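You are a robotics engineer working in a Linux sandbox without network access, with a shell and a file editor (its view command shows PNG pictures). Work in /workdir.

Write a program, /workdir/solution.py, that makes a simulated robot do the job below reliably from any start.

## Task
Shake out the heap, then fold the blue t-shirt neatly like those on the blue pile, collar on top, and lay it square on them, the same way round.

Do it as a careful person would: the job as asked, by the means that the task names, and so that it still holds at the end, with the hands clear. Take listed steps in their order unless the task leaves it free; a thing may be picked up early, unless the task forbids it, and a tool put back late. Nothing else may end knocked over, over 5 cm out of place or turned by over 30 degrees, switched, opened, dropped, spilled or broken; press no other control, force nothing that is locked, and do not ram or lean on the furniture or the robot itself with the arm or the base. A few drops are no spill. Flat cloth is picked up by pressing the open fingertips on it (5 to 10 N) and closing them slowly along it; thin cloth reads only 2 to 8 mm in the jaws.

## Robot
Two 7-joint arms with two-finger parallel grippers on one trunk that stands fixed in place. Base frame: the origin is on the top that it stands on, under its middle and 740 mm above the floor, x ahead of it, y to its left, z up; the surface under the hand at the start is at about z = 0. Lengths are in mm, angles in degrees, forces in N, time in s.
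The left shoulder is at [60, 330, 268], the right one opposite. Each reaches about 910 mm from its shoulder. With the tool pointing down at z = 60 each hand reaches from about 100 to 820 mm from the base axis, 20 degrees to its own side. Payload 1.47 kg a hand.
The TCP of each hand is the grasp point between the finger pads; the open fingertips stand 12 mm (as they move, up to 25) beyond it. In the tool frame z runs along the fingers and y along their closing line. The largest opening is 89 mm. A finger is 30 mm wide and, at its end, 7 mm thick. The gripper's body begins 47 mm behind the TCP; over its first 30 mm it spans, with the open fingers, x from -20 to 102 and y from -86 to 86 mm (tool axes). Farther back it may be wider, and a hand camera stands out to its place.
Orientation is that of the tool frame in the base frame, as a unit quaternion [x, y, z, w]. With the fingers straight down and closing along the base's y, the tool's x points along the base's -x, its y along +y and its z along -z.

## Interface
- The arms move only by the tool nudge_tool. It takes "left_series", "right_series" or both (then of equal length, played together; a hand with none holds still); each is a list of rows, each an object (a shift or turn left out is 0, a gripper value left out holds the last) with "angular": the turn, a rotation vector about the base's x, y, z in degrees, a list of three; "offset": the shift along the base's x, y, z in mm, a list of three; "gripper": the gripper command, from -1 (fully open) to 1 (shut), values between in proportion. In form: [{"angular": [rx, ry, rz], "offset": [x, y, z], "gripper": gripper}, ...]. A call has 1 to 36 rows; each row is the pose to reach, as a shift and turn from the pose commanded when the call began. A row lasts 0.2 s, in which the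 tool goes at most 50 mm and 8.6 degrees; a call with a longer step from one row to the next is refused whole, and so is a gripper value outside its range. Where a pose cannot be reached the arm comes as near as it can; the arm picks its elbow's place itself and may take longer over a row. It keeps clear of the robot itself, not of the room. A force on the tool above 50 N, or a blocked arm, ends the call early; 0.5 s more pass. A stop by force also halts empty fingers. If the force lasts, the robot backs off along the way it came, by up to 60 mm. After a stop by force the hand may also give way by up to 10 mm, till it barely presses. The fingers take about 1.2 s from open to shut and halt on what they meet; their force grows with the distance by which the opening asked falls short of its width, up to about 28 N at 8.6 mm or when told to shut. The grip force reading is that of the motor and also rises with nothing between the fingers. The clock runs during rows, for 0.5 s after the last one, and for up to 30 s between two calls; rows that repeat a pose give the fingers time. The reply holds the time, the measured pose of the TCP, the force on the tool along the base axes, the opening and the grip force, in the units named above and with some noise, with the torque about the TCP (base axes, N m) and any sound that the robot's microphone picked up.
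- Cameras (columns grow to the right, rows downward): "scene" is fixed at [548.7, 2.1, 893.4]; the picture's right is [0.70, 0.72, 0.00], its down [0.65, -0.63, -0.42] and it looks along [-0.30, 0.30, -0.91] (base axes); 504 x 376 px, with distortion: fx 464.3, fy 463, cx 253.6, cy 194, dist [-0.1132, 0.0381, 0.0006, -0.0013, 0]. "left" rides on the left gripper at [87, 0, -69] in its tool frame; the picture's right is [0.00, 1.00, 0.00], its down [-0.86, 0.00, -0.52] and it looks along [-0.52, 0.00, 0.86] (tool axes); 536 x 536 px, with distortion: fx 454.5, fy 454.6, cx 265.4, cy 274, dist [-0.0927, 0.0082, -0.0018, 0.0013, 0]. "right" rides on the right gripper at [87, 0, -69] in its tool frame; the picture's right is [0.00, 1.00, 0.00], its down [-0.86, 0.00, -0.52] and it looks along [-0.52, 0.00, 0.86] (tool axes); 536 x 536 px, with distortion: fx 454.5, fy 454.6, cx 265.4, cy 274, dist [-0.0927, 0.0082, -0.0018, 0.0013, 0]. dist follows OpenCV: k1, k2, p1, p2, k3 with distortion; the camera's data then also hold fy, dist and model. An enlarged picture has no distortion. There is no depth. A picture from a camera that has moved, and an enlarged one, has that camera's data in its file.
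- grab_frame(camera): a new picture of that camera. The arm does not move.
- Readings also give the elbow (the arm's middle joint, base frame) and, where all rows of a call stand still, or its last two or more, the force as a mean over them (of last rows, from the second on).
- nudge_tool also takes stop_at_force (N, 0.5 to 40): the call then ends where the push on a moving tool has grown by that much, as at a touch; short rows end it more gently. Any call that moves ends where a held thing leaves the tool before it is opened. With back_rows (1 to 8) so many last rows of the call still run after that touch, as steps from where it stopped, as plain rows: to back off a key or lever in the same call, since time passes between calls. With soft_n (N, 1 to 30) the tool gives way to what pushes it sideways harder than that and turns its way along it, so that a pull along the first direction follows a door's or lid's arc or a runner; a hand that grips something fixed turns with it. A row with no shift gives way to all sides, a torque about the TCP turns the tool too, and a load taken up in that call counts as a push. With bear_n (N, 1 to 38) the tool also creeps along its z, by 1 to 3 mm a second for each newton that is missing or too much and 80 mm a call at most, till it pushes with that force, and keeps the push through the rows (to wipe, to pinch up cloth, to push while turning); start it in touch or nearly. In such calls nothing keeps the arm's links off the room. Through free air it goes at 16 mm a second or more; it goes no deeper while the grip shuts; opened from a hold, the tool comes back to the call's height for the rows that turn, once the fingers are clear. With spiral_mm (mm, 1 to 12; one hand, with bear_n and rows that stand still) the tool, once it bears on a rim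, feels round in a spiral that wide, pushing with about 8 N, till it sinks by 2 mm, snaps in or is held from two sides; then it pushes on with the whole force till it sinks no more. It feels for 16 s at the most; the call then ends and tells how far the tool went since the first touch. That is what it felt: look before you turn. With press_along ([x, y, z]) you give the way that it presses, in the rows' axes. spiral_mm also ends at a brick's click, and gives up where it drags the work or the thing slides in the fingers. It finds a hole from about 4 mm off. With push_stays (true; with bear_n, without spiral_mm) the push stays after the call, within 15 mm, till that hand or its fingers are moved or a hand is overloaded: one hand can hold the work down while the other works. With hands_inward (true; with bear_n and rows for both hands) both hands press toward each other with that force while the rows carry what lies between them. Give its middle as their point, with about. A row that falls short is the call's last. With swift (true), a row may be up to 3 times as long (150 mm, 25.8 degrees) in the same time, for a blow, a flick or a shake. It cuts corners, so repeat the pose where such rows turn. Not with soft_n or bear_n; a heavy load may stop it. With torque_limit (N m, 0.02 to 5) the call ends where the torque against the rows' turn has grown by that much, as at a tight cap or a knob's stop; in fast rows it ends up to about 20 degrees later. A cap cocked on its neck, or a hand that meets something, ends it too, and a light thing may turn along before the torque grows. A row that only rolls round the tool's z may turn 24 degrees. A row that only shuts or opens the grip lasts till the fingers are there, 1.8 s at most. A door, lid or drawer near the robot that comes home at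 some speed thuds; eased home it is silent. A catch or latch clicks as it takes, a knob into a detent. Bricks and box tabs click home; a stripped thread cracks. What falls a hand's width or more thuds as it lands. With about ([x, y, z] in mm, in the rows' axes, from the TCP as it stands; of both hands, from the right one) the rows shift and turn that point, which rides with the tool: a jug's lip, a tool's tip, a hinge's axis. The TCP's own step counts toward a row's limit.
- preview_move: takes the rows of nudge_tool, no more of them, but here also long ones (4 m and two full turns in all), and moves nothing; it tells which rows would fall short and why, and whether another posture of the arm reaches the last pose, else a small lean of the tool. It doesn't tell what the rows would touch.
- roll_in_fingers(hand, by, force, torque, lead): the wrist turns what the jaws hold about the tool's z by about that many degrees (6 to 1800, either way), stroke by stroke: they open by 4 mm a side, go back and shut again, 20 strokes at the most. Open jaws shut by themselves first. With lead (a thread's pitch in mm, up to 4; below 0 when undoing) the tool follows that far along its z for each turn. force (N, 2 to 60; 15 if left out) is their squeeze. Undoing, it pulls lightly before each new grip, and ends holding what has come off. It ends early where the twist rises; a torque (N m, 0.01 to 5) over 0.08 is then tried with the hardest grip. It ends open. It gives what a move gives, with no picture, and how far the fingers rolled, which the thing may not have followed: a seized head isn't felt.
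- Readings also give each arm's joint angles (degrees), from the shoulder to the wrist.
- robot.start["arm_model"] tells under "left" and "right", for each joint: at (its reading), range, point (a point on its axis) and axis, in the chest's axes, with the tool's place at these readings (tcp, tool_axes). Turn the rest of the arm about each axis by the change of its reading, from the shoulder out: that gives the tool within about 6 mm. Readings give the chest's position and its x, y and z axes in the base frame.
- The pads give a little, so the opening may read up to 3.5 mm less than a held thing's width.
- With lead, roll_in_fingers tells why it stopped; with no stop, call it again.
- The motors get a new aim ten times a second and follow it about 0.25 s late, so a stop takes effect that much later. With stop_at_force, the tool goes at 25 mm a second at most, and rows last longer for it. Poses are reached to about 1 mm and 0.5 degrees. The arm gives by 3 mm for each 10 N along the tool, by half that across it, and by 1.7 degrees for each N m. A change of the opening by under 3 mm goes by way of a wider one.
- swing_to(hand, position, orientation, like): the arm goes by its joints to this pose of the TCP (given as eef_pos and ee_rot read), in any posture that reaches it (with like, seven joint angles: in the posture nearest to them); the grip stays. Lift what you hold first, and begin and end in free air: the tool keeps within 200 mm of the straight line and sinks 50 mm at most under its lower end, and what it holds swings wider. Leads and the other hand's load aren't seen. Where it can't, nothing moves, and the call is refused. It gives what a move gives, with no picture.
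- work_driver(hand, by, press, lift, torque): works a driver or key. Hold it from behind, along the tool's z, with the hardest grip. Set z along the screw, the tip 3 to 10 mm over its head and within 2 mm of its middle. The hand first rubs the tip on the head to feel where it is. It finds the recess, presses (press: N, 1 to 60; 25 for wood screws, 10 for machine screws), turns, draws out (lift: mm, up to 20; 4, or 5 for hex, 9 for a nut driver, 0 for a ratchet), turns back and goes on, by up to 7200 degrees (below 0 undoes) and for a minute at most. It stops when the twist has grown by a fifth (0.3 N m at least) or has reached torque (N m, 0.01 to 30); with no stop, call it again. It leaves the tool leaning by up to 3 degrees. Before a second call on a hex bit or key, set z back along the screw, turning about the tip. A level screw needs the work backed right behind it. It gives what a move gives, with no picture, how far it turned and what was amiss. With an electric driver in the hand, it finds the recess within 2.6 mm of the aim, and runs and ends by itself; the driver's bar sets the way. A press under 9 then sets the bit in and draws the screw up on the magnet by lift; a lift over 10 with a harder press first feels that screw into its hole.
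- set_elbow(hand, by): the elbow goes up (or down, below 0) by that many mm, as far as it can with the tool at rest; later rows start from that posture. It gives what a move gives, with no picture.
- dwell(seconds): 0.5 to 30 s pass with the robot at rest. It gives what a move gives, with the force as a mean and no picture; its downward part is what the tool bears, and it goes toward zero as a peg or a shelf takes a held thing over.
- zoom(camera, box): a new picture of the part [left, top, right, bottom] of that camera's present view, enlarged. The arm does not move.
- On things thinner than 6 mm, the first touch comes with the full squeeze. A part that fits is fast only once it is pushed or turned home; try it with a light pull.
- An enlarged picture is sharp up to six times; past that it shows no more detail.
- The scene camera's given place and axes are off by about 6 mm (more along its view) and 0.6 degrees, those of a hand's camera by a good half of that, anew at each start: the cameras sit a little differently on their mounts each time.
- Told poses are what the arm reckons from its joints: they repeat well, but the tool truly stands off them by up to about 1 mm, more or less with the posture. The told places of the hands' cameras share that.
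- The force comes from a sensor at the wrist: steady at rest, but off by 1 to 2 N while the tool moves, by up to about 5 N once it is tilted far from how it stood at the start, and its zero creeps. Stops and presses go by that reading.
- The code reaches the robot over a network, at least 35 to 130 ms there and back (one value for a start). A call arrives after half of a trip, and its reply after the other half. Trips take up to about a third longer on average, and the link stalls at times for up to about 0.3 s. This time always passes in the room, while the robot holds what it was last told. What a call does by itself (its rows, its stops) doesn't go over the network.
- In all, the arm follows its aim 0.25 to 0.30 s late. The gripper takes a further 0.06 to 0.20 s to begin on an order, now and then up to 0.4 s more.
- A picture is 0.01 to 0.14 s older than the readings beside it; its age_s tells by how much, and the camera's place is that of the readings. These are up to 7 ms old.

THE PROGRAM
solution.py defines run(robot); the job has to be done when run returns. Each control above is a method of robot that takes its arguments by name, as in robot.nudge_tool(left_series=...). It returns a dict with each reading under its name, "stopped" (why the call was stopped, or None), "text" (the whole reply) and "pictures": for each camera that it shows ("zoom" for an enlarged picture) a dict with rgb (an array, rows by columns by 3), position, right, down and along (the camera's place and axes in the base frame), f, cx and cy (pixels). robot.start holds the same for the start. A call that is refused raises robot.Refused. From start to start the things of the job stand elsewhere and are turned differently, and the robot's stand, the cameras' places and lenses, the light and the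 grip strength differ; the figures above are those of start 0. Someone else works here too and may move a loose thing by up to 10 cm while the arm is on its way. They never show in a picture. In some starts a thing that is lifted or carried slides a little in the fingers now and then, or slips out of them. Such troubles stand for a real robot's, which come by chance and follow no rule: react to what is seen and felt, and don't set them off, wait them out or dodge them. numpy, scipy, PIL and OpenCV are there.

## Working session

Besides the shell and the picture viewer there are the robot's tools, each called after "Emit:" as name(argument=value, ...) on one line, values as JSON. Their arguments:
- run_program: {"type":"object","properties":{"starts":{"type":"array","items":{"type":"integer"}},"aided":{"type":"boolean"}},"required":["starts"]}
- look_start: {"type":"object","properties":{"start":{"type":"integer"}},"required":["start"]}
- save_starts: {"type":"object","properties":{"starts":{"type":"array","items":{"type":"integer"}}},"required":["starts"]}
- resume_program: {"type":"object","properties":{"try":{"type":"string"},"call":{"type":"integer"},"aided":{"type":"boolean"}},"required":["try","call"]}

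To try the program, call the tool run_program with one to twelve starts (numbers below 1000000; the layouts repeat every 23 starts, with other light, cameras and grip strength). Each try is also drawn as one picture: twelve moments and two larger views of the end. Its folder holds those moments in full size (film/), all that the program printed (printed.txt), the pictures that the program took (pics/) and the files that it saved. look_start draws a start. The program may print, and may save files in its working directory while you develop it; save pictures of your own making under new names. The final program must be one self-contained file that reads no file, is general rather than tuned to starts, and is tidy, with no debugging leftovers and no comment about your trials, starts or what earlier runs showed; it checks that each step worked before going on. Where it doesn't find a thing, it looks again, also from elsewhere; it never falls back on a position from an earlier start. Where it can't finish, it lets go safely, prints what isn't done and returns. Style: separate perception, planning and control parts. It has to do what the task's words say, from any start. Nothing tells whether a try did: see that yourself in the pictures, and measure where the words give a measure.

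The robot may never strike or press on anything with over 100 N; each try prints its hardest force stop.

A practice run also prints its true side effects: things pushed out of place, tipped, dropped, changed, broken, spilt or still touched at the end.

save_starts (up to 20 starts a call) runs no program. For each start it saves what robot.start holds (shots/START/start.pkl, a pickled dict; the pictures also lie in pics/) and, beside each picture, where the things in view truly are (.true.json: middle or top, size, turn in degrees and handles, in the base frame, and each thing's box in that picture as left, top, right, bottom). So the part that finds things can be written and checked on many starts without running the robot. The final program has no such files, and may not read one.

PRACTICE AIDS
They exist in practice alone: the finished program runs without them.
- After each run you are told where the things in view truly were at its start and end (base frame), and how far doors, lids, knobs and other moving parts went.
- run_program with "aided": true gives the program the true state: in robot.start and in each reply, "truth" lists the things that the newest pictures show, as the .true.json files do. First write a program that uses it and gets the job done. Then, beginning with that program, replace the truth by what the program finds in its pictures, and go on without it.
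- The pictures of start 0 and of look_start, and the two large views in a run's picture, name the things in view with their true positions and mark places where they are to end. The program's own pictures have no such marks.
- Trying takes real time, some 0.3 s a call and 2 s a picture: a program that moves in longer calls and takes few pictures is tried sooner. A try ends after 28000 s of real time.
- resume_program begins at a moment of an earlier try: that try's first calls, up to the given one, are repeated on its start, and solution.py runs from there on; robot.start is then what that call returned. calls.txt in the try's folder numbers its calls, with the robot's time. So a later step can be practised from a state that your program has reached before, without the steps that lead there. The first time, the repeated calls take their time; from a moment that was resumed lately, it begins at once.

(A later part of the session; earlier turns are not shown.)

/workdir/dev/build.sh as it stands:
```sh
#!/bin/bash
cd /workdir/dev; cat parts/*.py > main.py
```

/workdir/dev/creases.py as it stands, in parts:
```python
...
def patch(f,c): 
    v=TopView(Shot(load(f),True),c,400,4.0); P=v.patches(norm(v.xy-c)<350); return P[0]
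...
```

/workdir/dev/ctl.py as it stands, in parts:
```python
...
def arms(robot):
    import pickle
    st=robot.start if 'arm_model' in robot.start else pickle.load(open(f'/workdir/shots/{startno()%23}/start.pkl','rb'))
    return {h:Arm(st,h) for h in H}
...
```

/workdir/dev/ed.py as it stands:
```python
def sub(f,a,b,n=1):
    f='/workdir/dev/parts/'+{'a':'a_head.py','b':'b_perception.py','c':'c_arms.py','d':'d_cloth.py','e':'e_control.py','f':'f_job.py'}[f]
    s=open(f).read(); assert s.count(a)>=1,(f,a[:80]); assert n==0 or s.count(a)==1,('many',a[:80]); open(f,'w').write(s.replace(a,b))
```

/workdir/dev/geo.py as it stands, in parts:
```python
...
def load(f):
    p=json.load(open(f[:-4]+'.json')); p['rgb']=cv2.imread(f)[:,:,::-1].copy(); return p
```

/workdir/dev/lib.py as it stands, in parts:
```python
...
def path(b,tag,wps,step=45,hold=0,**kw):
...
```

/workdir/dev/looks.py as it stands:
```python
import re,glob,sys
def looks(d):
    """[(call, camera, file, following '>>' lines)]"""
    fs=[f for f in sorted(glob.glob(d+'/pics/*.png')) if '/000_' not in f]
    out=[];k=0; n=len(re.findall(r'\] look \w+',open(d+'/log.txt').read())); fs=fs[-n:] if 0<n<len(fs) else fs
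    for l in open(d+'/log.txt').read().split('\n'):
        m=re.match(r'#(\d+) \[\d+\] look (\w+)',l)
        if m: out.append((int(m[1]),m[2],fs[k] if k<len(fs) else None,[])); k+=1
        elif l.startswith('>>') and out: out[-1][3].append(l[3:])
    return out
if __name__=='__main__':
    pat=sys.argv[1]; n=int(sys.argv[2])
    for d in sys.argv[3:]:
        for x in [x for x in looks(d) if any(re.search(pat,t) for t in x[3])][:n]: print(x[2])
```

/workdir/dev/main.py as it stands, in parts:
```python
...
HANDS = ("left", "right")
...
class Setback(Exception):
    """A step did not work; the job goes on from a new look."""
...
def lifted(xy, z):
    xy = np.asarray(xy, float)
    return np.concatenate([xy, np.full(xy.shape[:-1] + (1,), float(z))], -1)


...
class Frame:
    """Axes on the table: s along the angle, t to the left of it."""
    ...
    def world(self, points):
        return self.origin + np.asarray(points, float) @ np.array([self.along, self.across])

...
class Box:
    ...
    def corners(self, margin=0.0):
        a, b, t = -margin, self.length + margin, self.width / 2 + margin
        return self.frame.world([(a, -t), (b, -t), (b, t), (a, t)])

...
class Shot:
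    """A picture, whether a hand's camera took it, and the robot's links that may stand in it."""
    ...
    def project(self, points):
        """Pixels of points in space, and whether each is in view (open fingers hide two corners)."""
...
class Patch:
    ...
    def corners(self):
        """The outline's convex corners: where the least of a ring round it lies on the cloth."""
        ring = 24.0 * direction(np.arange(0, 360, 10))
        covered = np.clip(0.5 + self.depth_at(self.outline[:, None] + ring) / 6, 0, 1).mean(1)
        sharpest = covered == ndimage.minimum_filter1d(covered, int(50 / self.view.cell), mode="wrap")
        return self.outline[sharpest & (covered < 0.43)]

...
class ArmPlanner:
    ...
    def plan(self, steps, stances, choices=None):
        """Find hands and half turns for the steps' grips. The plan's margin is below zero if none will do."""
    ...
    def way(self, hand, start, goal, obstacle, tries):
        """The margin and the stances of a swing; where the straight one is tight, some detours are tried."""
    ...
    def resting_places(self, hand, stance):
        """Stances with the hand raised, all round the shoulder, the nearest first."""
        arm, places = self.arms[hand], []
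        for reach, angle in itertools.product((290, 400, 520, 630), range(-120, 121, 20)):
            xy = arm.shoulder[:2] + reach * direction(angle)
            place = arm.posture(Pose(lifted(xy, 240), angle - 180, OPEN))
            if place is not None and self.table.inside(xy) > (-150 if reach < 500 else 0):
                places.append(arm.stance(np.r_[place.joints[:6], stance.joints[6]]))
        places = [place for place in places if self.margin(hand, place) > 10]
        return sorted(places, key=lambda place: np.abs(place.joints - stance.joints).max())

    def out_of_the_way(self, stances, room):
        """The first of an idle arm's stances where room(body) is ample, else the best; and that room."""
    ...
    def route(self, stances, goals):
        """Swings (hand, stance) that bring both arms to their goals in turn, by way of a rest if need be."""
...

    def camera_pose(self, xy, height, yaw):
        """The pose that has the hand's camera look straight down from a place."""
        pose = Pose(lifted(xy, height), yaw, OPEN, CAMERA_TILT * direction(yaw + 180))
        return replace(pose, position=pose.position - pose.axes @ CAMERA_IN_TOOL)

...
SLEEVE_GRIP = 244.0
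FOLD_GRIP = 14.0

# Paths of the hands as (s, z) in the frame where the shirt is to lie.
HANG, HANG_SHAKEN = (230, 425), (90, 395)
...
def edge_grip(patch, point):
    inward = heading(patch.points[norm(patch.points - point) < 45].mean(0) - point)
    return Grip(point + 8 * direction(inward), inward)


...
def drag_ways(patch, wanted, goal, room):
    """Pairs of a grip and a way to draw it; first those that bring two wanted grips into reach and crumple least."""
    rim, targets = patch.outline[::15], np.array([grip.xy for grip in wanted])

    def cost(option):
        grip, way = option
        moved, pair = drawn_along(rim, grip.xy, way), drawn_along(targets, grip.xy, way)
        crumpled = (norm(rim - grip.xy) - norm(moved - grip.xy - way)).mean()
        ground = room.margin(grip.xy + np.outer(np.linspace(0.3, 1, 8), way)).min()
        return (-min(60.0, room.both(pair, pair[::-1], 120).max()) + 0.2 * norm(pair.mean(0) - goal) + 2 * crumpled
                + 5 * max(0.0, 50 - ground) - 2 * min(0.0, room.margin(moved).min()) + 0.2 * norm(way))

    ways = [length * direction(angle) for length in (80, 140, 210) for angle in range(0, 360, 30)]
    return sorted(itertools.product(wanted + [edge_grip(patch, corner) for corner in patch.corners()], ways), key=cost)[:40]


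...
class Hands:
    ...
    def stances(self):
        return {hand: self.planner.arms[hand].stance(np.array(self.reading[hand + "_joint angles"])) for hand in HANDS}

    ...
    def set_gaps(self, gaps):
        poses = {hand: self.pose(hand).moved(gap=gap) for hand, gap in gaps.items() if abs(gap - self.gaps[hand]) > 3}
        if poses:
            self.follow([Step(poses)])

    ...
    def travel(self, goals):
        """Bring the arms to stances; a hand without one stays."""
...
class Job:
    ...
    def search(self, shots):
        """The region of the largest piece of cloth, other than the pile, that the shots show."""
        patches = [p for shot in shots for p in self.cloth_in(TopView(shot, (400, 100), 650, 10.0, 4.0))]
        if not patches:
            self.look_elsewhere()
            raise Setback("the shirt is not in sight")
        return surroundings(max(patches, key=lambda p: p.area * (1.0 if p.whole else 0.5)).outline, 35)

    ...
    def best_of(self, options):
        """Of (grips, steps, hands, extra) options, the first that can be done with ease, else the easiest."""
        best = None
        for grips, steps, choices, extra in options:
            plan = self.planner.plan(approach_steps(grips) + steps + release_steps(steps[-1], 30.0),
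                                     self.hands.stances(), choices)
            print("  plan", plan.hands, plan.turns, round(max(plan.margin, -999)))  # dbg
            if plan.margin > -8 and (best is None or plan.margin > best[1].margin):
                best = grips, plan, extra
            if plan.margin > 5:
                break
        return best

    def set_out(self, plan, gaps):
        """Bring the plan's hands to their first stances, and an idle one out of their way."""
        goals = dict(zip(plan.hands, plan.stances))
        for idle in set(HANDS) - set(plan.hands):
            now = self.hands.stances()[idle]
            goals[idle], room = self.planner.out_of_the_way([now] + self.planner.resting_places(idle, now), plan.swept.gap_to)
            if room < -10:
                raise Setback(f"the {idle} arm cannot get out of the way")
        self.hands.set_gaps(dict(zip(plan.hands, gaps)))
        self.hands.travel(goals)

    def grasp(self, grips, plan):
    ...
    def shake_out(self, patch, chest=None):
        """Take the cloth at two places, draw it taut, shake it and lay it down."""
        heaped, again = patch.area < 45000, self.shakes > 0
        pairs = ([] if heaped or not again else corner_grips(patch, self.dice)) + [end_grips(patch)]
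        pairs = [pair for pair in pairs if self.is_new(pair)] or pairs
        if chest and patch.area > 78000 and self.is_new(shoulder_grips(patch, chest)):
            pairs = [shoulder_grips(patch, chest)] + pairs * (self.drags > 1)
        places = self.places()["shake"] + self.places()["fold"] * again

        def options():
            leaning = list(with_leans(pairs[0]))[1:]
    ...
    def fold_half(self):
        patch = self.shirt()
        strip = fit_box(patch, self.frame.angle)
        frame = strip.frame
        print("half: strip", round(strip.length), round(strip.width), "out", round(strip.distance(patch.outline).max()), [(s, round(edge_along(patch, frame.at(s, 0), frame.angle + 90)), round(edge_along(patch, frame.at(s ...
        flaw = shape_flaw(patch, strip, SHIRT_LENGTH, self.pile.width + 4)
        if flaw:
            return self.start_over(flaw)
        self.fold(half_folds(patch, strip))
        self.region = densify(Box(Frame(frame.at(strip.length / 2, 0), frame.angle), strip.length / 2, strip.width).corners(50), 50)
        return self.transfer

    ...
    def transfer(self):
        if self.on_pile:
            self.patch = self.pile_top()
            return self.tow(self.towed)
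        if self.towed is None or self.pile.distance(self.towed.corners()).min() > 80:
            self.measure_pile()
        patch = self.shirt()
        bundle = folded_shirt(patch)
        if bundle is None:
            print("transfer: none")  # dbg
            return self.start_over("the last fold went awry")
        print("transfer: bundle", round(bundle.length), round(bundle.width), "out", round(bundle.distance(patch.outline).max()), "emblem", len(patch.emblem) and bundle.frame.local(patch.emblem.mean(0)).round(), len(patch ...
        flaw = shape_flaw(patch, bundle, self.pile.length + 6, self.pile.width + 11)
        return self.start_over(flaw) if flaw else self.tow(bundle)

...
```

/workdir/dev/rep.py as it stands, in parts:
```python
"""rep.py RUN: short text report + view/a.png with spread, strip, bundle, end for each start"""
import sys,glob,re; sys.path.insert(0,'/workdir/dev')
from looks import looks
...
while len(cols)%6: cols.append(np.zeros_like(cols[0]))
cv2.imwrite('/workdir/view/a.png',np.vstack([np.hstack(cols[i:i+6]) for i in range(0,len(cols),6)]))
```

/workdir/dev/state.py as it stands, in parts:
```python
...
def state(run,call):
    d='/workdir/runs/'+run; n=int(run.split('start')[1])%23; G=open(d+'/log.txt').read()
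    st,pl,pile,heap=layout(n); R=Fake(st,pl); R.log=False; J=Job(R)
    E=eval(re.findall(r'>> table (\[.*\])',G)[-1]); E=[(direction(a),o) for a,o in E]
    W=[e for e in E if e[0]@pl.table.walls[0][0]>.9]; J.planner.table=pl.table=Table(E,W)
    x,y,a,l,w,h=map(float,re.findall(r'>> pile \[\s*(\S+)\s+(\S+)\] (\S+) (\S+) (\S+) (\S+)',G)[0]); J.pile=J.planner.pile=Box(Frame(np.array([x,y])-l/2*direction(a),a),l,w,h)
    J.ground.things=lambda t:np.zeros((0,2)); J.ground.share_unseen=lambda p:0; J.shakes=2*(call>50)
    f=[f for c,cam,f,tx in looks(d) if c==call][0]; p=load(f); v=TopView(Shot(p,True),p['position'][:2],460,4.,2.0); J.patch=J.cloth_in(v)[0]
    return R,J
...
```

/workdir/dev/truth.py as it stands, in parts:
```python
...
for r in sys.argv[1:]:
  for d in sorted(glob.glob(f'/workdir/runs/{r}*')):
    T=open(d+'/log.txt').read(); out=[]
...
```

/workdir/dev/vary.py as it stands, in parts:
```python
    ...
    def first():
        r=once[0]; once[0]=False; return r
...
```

```bash
cd /workdir/dev; cat > /tmp/x.py <<'EOF'
from ed import sub
sub('c','''        """Stances with the hand raised, all round the shoulder, the nearest first."""
        arm, places = self.arms[hand], []
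        for reach, angle in itertools.product((290, 400, 520, 630), range(-120, 121, 20)):
''','''        """Stances with the hand raised, round the shoulder on this side of the mast, the nearest first."""
        arm, places = self.arms[hand], []
        for reach, angle in itertools.product((290, 400, 520, 630), np.sign(arm.shoulder[1]) * np.arange(-80, 141, 20)):
''')
sub('f','''            if plan.margin > -8 and (best is None or plan.margin > best[1].margin):
                best = grips, plan, extra
            if plan.margin > 5:
                break
        return best

    def set_out(self, plan, gaps):
        """Bring the plan's hands to their first stances, and an idle one out of their way."""
        goals = dict(zip(plan.hands, plan.stances))
        for idle in set(HANDS) - set(plan.hands):
            now = self.hands.stances()[idle]
            goals[idle], room = self.planner.out_of_the_way([now] + self.planner.resting_places(idle, now), plan.swept.gap_to)
            if room < -10:
                raise Setback(f"the {idle} arm cannot get out of the way")
        self.hands.set_gaps(dict(zip(plan.hands, gaps)))
        self.hands.travel(goals)
''','''            if plan.margin > (best[1].margin if best else -8) and self.planner.can_begin(plan, self.hands.stances()):
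                best = grips, plan, extra
                if plan.margin > 5:
                    break
        return best

    def set_out(self, plan, gaps):
        goals = self.planner.first_stances(plan, self.hands.stances())
        self.hands.set_gaps(dict(zip(plan.hands, gaps)))
        self.hands.travel(goals)
''')
sub('c','''    def camera_pose(self, xy, height, yaw):''','''    def first_stances(self, plan, stances):
        """The plan's first stances, with one that is out of their way for an idle arm."""
        goals = dict(zip(plan.hands, plan.stances))
        for idle in set(HANDS) - set(plan.hands):
            goals[idle], room = self.out_of_the_way([stances[idle]] + self.resting_places(idle, stances[idle]), plan.swept.gap_to)
            if room < -10:
                raise Setback(f"the {idle} arm cannot get out of the way")
        return goals

    def can_begin(self, plan, stances):
        try:
            self.route(stances, self.first_stances(plan, stances))
        except Setback:
            return False
        return True

    def camera_pose(self, xy, height, yaw):''')
sub('d','''    return sorted(itertools.product(wanted + [edge_grip(patch, corner) for corner in patch.corners()], ways), key=cost)[:40]''','''    grips = wanted + [edge_grip(patch, corner) for corner in patch.corners() if patch.area > HEAP_AREA]
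    return sorted(itertools.product(grips, ways), key=cost)[:40]''')
sub('d','''FOLD_GRIP = 14.0
''','''FOLD_GRIP = 14.0
HEAP_AREA = 45000.0
''')
sub('f','patch.area < 45000','patch.area < HEAP_AREA')
EOF
PYTHONPATH=. python3 /tmp/x.py && ./build.sh; cat rep.py; cat > t_sl.py <<'EOF'
"""flat / sleeves folded / strip / bundle crops in shirt axes, sorted by stick-out"""
import sys,glob,re; sys.path.insert(0,'/workdir/dev')
from main import *; from geo import load; from looks import looks
R=[]
for d in sorted(sum([glob.glob(f'/workdir/runs/{r}*') for r in sys.argv[2:]],[])):
    L=looks(d); idx=lambda p:[i for i,x in enumerate(L) if any(t.startswith(p) for t in x[3])]
    if not idx('transfer: b'): continue
    b=idx('transfer: b')[0]; h=[i for i in idx('half:') if i<b][-1]; s=[i for i in idx('side:') if i<h]; f=[i for i in idx('  flat?') if i<h][-1]
    m=re.search(r'array\(\[\s*(\S+)\s*,\s*(\S+)\s*\]\), angle=np.float64\((\S+)\)\)',[t for t in L[f][3] if t.startswith('  flat?')][0]); fr=Frame(np.array([float(m[1]),float(m[2])]),float(m[3]))
    def crop(i,s0,s1,t,k):
        p=load(L[i][2]); S,T=np.meshgrid(np.arange(s0,s1,k),np.arange(-t,t,k),indexing='ij'); u,v,_=Shot(p,True).project(lifted(fr.world(np.stack([S,T],-1)),6))
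        return cv2.remap(p['rgb'],u.astype(np.float32),v.astype(np.float32),cv2.INTER_LINEAR)[:,:,::-1]
    tb=[t for t in L[b][3] if t.startswith('transfer')][0].split(); th=[t for t in L[h][3] if t.startswith('half')][0].split()
    im=np.hstack([crop(f,-20,280,270,2.5),crop(s[-2],-20,280,200,2.5),crop(h,-20,280,130,2.5),crop(b,180,480,140,2.5)]).copy(); im=np.clip(im*1.35,0,255).astype(np.uint8)
    cv2.putText(im,f'{d[-4:]} strip {th[3]} bundle {tb[2]}x{tb[3]} out {tb[5]}',(3,117),0,.45,(0,255,255),1,16); R.append((int(tb[5])+max(0,int(tb[3])-190)/2,im))
R.sort(key=lambda r:-r[0]); T=[r[1] for r in R][:int(sys.argv[1])]
while len(T)%3: T.append(T[0]*0)
cv2.imwrite('/workdir/view/a.png',np.vstack([np.hstack(T[i:i+3]) for i in range(0,len(T),3)]))
EOF
python3 t_sl.py 42 039 043 044 045 046
```

```text
"""rep.py RUN: short text report + view/a.png with spread, strip, bundle, end for each start"""
import sys,glob,re; sys.path.insert(0,'/workdir/dev')
from looks import looks
import cv2,numpy as np,geo
ds=sorted(glob.glob(f'/workdir/runs/{sys.argv[1]}_start*')); cols=[]; S=int(sys.argv[2]) if len(sys.argv)>2 else 250
pats=sys.argv[3].split(',') if len(sys.argv)>3 else ['flat','half:','transfer:','inspect']
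for d in ds:
    T=open(d+'/log.txt').read(); out=[]
    for l in T.split('\n'):
        if l.startswith('variant'): out.append(l)
        if 'Error' in l or 'REFUSED' in l: out.append(l[:120])
        if not l.startswith('>>'): continue
        l=l[3:].strip()
        if l.startswith('spread'): out.append('S'+l.split()[2])
        elif l.startswith('plan'): m=int(l.split()[-1]); out+=[f'[{m}]'] if -8<m<5 else []
        elif l.startswith('flat?'): out.append('flat '+re.sub(r'\s+',' ',re.search(r'length (.*) Frame',l)[1].replace('misfit ','').replace('sleeves ','')))
        elif l.startswith('half'): w=eval(l[l.index('['):]); out.append('strip '+' '.join(l.split()[2:4])+' '+'/'.join(str(a+b) for s,a,b in w))
        elif l.startswith('transfer'): out.append(re.sub(r'\s+',' ',l[10:]))
        elif l.startswith('pinch'): out+=['p'+'/'.join(re.findall(r'[\d.]+',l))] if min(map(float,re.findall(r'[\d.]+',l)))<2.1 else []
        elif not l.startswith(('table','pile [','places','cuff','grips','side:','folded','contact')): out.append(l[:150])
    P=set(re.findall(r'   P \(\[(\d+)\.0, (-?\d+)',T)); P=np.array(list(P),float)
    tz=re.findall(r"'top_z': ([\d.]+)",T); t=re.findall(r' t=([\d.]+)',T)
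    print(d[-4:],f'L{int(d.split("start")[-1])%23}',' | '.join(out),'| top',tz[-1:] ,'t',t[-1:],'PILE MOVED' if len(P) and np.ptp(P,axis=0).max()>6 else '')
    L=looks(d); r=[]
    for pat in pats:
        k=-2 if pat.endswith('2') else -1; pat=pat.rstrip('2')
        x=[x for x in L if any(pat in t for t in x[3])]
        if len(x)<-k: x=[]
        if not x: r.append(np.zeros((S,S,3),np.uint8)); continue
        im=geo.load(x[k][2])['rgb']
        hsv=cv2.cvtColor(im,cv2.COLOR_RGB2HSV); m=((hsv[...,0]>90)&(hsv[...,0]<115)&(hsv[...,1]>90)).astype(np.uint8)
        n,lab,st,c=cv2.connectedComponentsWithStats(m); i=1+np.argmax(st[1:,4]); cx,cy=st[i,0]+st[i,2]/2,st[i,1]+st[i,3]/2; h=int(max(st[i,2:4])/2+12)
        r.append(cv2.resize(cv2.getRectSubPix(im,(2*h,2*h),(cx,cy)),(S,S),interpolation=cv2.INTER_AREA)[:,:,::-1])
    c=np.vstack(r); cv2.putText(c,d[-4:],(3,14),0,0.5,(0,0,255),1,cv2.LINE_AA); cols.append(c)
while len(cols)%6: cols.append(np.zeros_like(cols[0]))
cv2.imwrite('/workdir/view/a.png',np.vstack([np.hstack(cols[i:i+6]) for i in range(0,len(cols),6)]))
```

View /workdir/view/a.png

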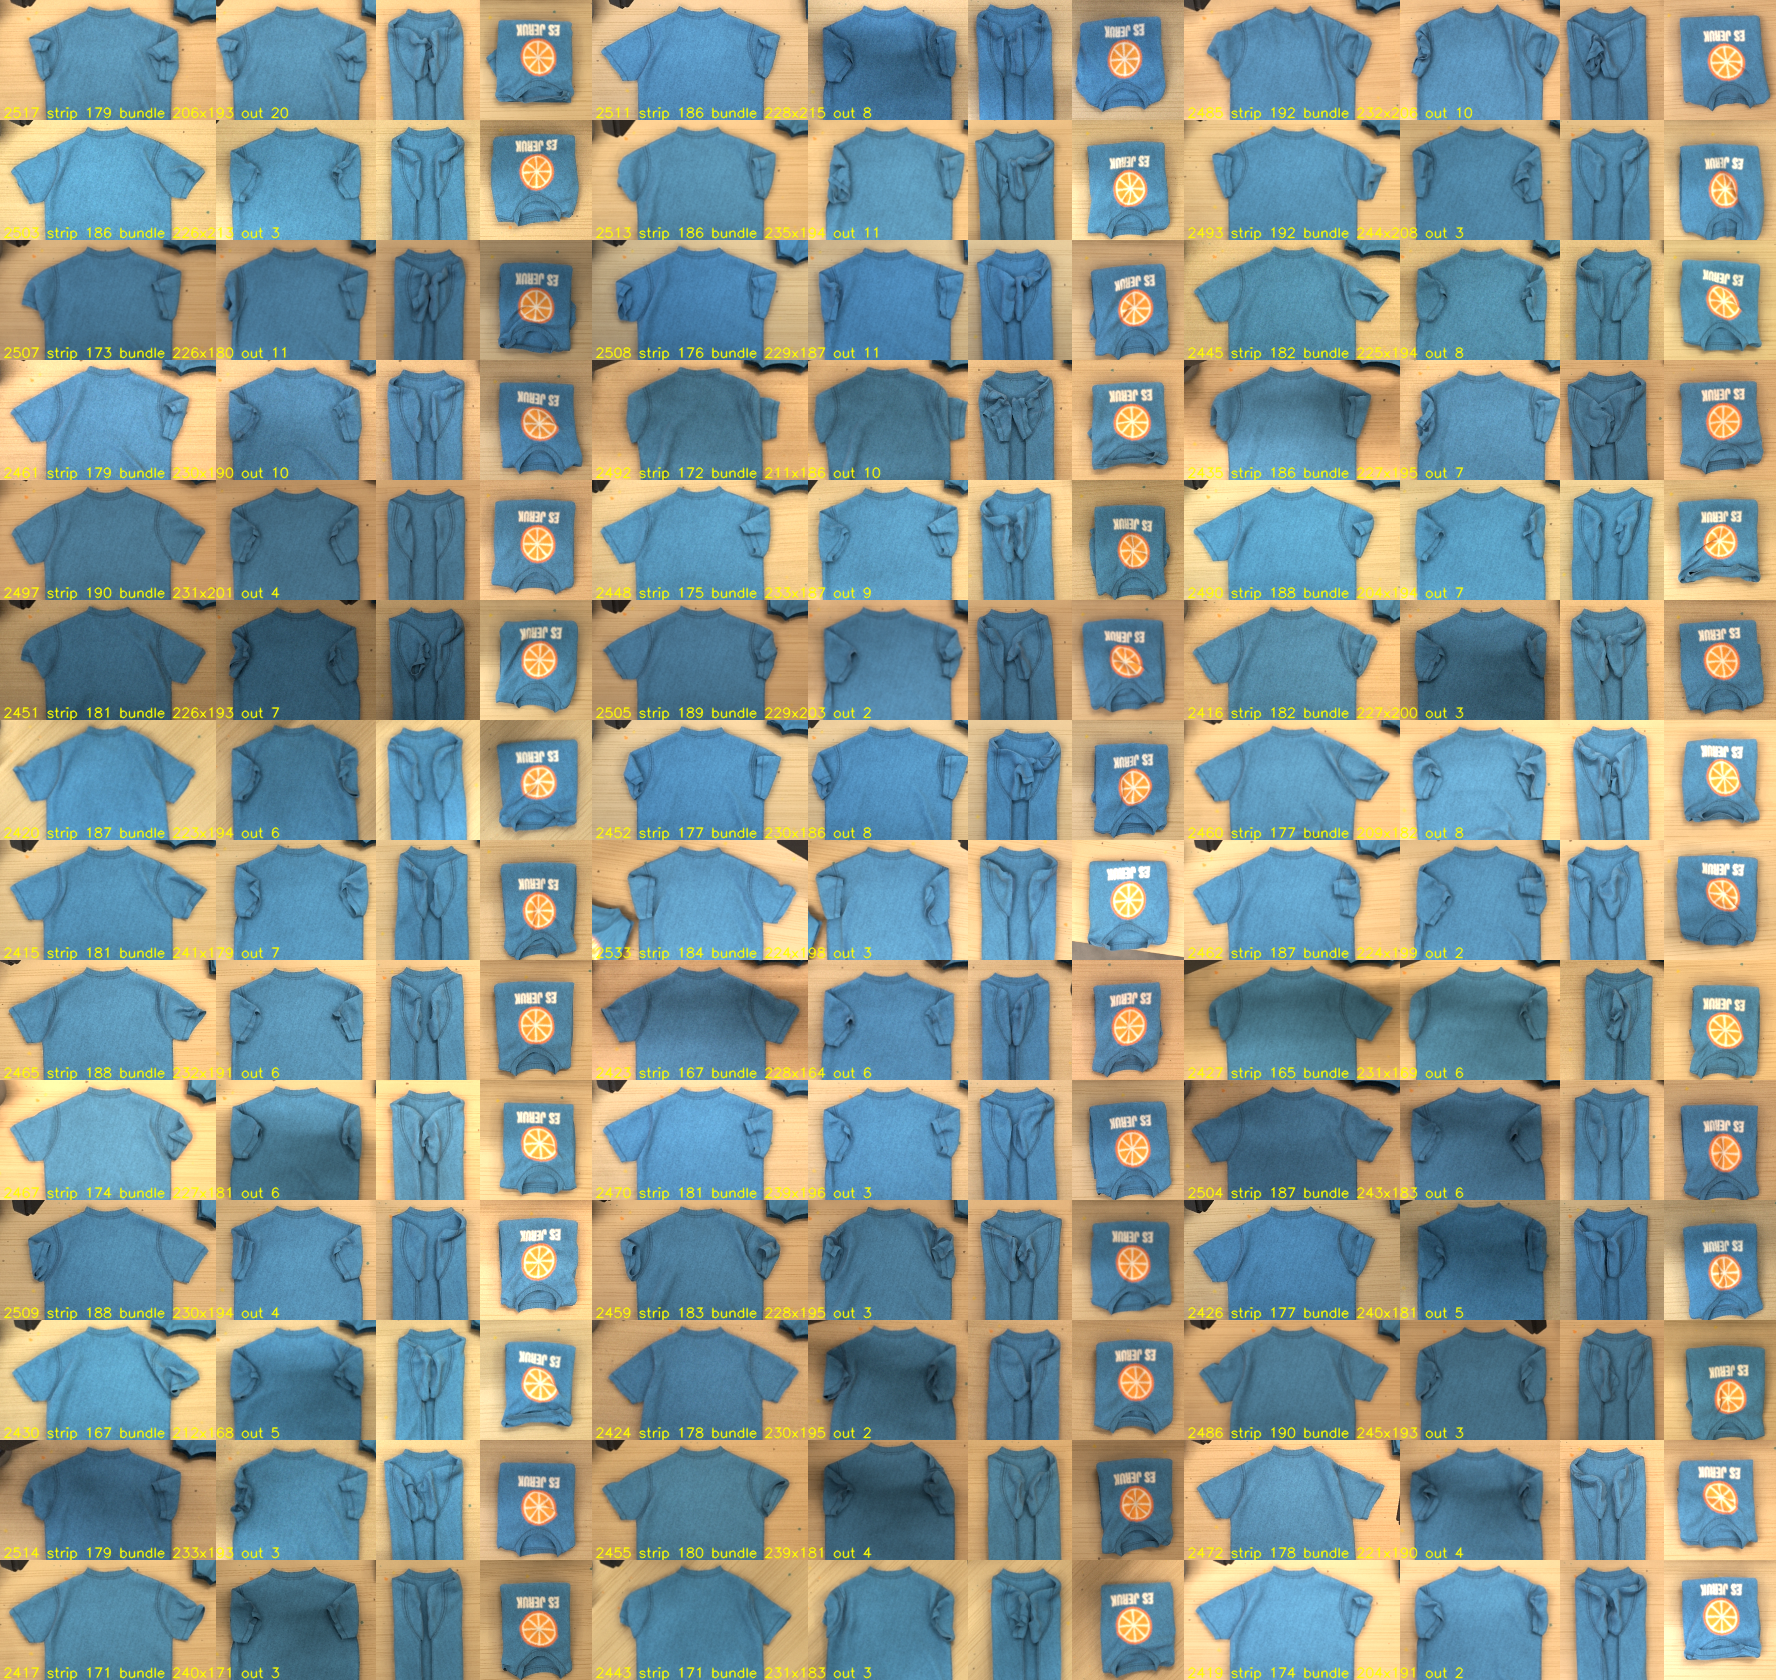

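```bash
cd /workdir/dev; cat truth.py; cat > fin.py <<'EOF'
"""fin.py runs..: final looks in the pile's axes, with its true outline and the 25 mm band"""
import sys,glob,re; sys.path.insert(0,'/workdir/dev')
from main import *; from geo import load; from looks import looks
T=[]; k=.9
for d in sorted(sum([glob.glob(f'/workdir/runs/{r}*') for r in sys.argv[2:]],[])):
    L=looks(d); G=open(d+'/log.txt').read(); I=[x for x in L if any(t.startswith('inspect') for t in x[3])]
    if not I: continue
    x,y,a,l,w,h=map(float,re.findall(r'>> pile \[\s*(\S+)\s+(\S+)\] (\S+) (\S+) (\S+) (\S+)',G)[-1]); fr=Frame(np.array([x,y]),a)
    for X in ([I[0],I[-1]] if sys.argv[1]=='both' else I[-1:]):
        p=load(X[2]); S,U=np.meshgrid(np.arange(-150,150,k),np.arange(-135,135,k),indexing='ij'); u,v,_=Shot(p,True).project(lifted(fr.world(np.stack([S,U],-1)),h+18))
        im=np.clip(cv2.remap(p['rgb'],u.astype(np.float32),v.astype(np.float32),cv2.INTER_LINEAR)[:,:,::-1]*1.3,0,255).astype(np.uint8).copy()
        for m,c in ((0,(255,255,255)),(25,(0,0,255))): cv2.rectangle(im,(int((135-94.5-m)/k),int((150-114.5-m)/k)),(int((135+94.5+m)/k),int((150+114.5+m)/k)),c,1)
        cv2.putText(im,d[-4:],(3,14),0,.5,(0,0,0),1,16); T.append(im)
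n=6 if sys.argv[1]=='both' else 5
while len(T)%n: T.append(T[0]*0)
cv2.imwrite('/workdir/view/a.png',np.vstack([np.hstack(T[i:i+n]) for i in range(0,len(T),n)]))
EOF
python3 fin.py both 046
```

```text
import sys,glob,re,numpy as np
for r in sys.argv[1:]:
  for d in sorted(glob.glob(f'/workdir/runs/{r}*')):
    T=open(d+'/log.txt').read(); out=[]
    P=re.findall(r'   P (.*)',T); 
    if not P: continue
    c,yaw=eval(P[-1]); a=np.radians(yaw-90); A=np.array([[np.cos(a),np.sin(a)],[-np.sin(a),np.cos(a)]])
    Ts=[eval(x) for x in re.findall(r'   T (.*)',T)]
    for t in Ts[-3:]:
        if 'corners' not in t: continue
        q=np.array(t['corners'])[:,:2]; out.append(f"{sorted(np.round([np.linalg.norm(q[0]-q[1]),np.linalg.norm(q[1]-q[2])]).astype(int).tolist())} top {t['top_z']:.0f}")
    t=Ts[-1]; q=(np.array(t['corners'])[:,:2]-c[:2])@A.T
    print(d[-4:],' | '.join(out),'corners',q.round().astype(int).tolist(),'pile moved',np.round(np.linalg.norm(np.array(eval(P[0])[0])-c)))
print(t)
```

View /workdir/view/a.png

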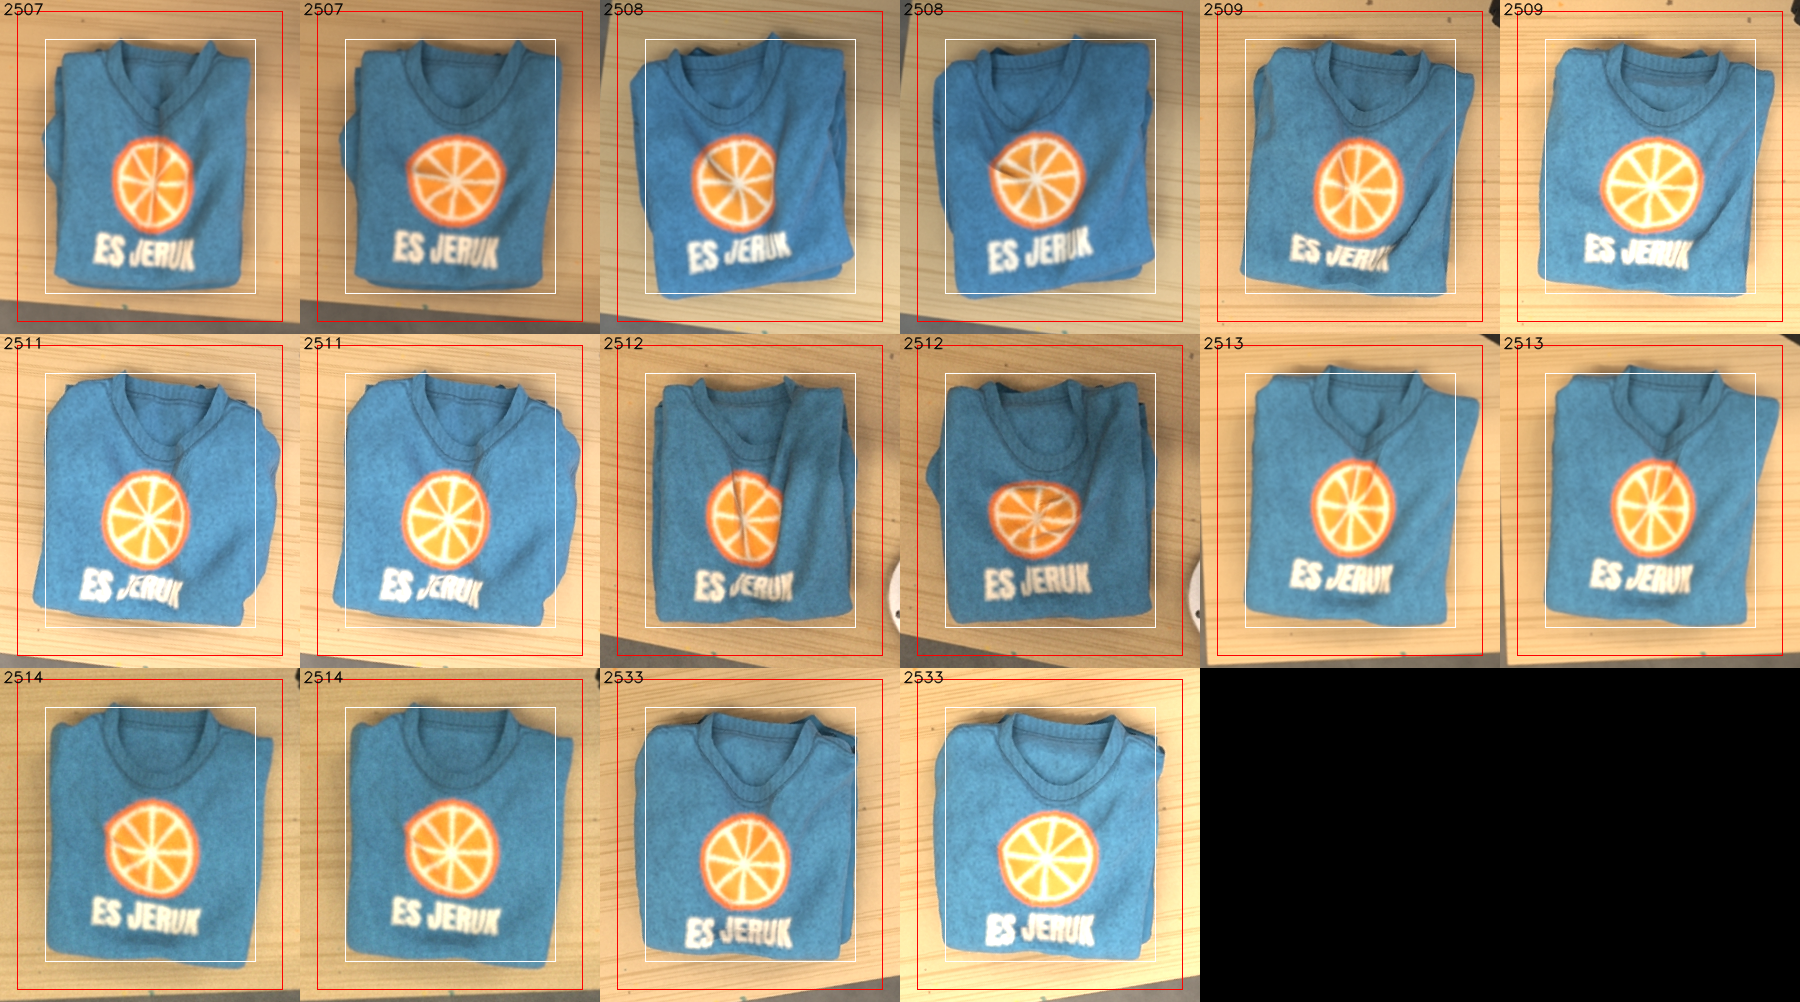

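```bash
cd /workdir/dev; ls; wc -l parts/*; cat build.sh; cat vary.py
```

```text
__pycache__
build.sh
creases.py
ctl.py
devrun.py
drawlay.py
e1.py
e2.py
e3.py
e4.py
ed.py
exp.py
expt.py
fin.py
fitik.py
geo.py
kin.py
last.py
layouts.py
lib.py
looks.py
main.py
mock.py
mock2.py
mont.py
ov.py
parts
parts_flip
parts_v35
parts_v41
parts_v43
parts_v45
rep.py
resume_old.py
seq.py
sheet.py
sheet2.py
sides.py
sim.py
state.py
surveys.py
t_col.py
t_flat.py
t_h.py
t_heap.py
t_hem.py
t_l3.py
t_l3b.py
t_l3c.py
t_m.py
t_mast.py
t_min.py
t_one.py
t_p2.py
t_pile.py
t_pull.py
t_r2.py
t_r3.py
t_route.py
t_sl.py
t_table.py
t_terms.py
t_w2.py
t_w3.py
t_wall.py
t_why.py
towtest.py
truth.py
variant.py
vary.py
  195 parts/a_head.py
  350 parts/b_perception.py
  330 parts/c_arms.py
  390 parts/d_cloth.py
  162 parts/e_control.py
  510 parts/f_job.py
 1937 total
#!/bin/bash
cd /workdir/dev; cat parts/*.py > main.py
import time,numpy as np,variant
KIND={2515:'drop1',2516:'strip',2517:'towslip'}
def vary(m,start,log):
    kind=KIND.get(start); log('variant',kind); m.Job.ROUNDS=40; T0=time.time(); once=[True]
    def first():
        r=once[0]; once[0]=False; return r
    osp=m.Job.spread
    def spread(s):
        if time.time()-T0>2100: raise variant.Stop()
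        return osp(s)
    m.Job.spread=spread
    of=m.Hands.follow
    def follow(s,steps,**o):
        if kind=='drop1' and steps and steps[0].swift and first():
            h='right' if start%2 else 'left'; s.set_gaps({h:30.}); s.set_gaps({h:0.})
        if kind=='dropfling' and steps and all(x.swift for x in steps) and first():
            s.set_gaps({'left':30.}); s.set_gaps({'left':0.}); raise m.Setback('induced slip')
        if kind=='towslip' and len(steps)>6 and len(steps[0].poses)==1 and steps[0].pace==28 and first():
            of(s,steps[:-2]); h=list(steps[0].poses)[0]; s.set_gaps({h:30.}); s.set_gaps({h:0.}); raise m.Setback('induced slip')
        return of(s,steps,**o)
    m.Hands.follow=follow
    oh=m.Job.fold_half
    m.Job.fold_half=lambda s: s.start_over('induced') if kind=='strip' and first() else oh(s)
    oi=m.Job.inspect
    m.Job.inspect=lambda s: s.start_over('induced') if kind=='off' and first() else oi(s)
    ofl=m.Job.fling
    def fling(s,patch,hem,w):
        if kind=='faceup' and first(): patch.shows_print=lambda:False
        return ofl(s,patch,hem,w)
    m.Job.fling=fling
```

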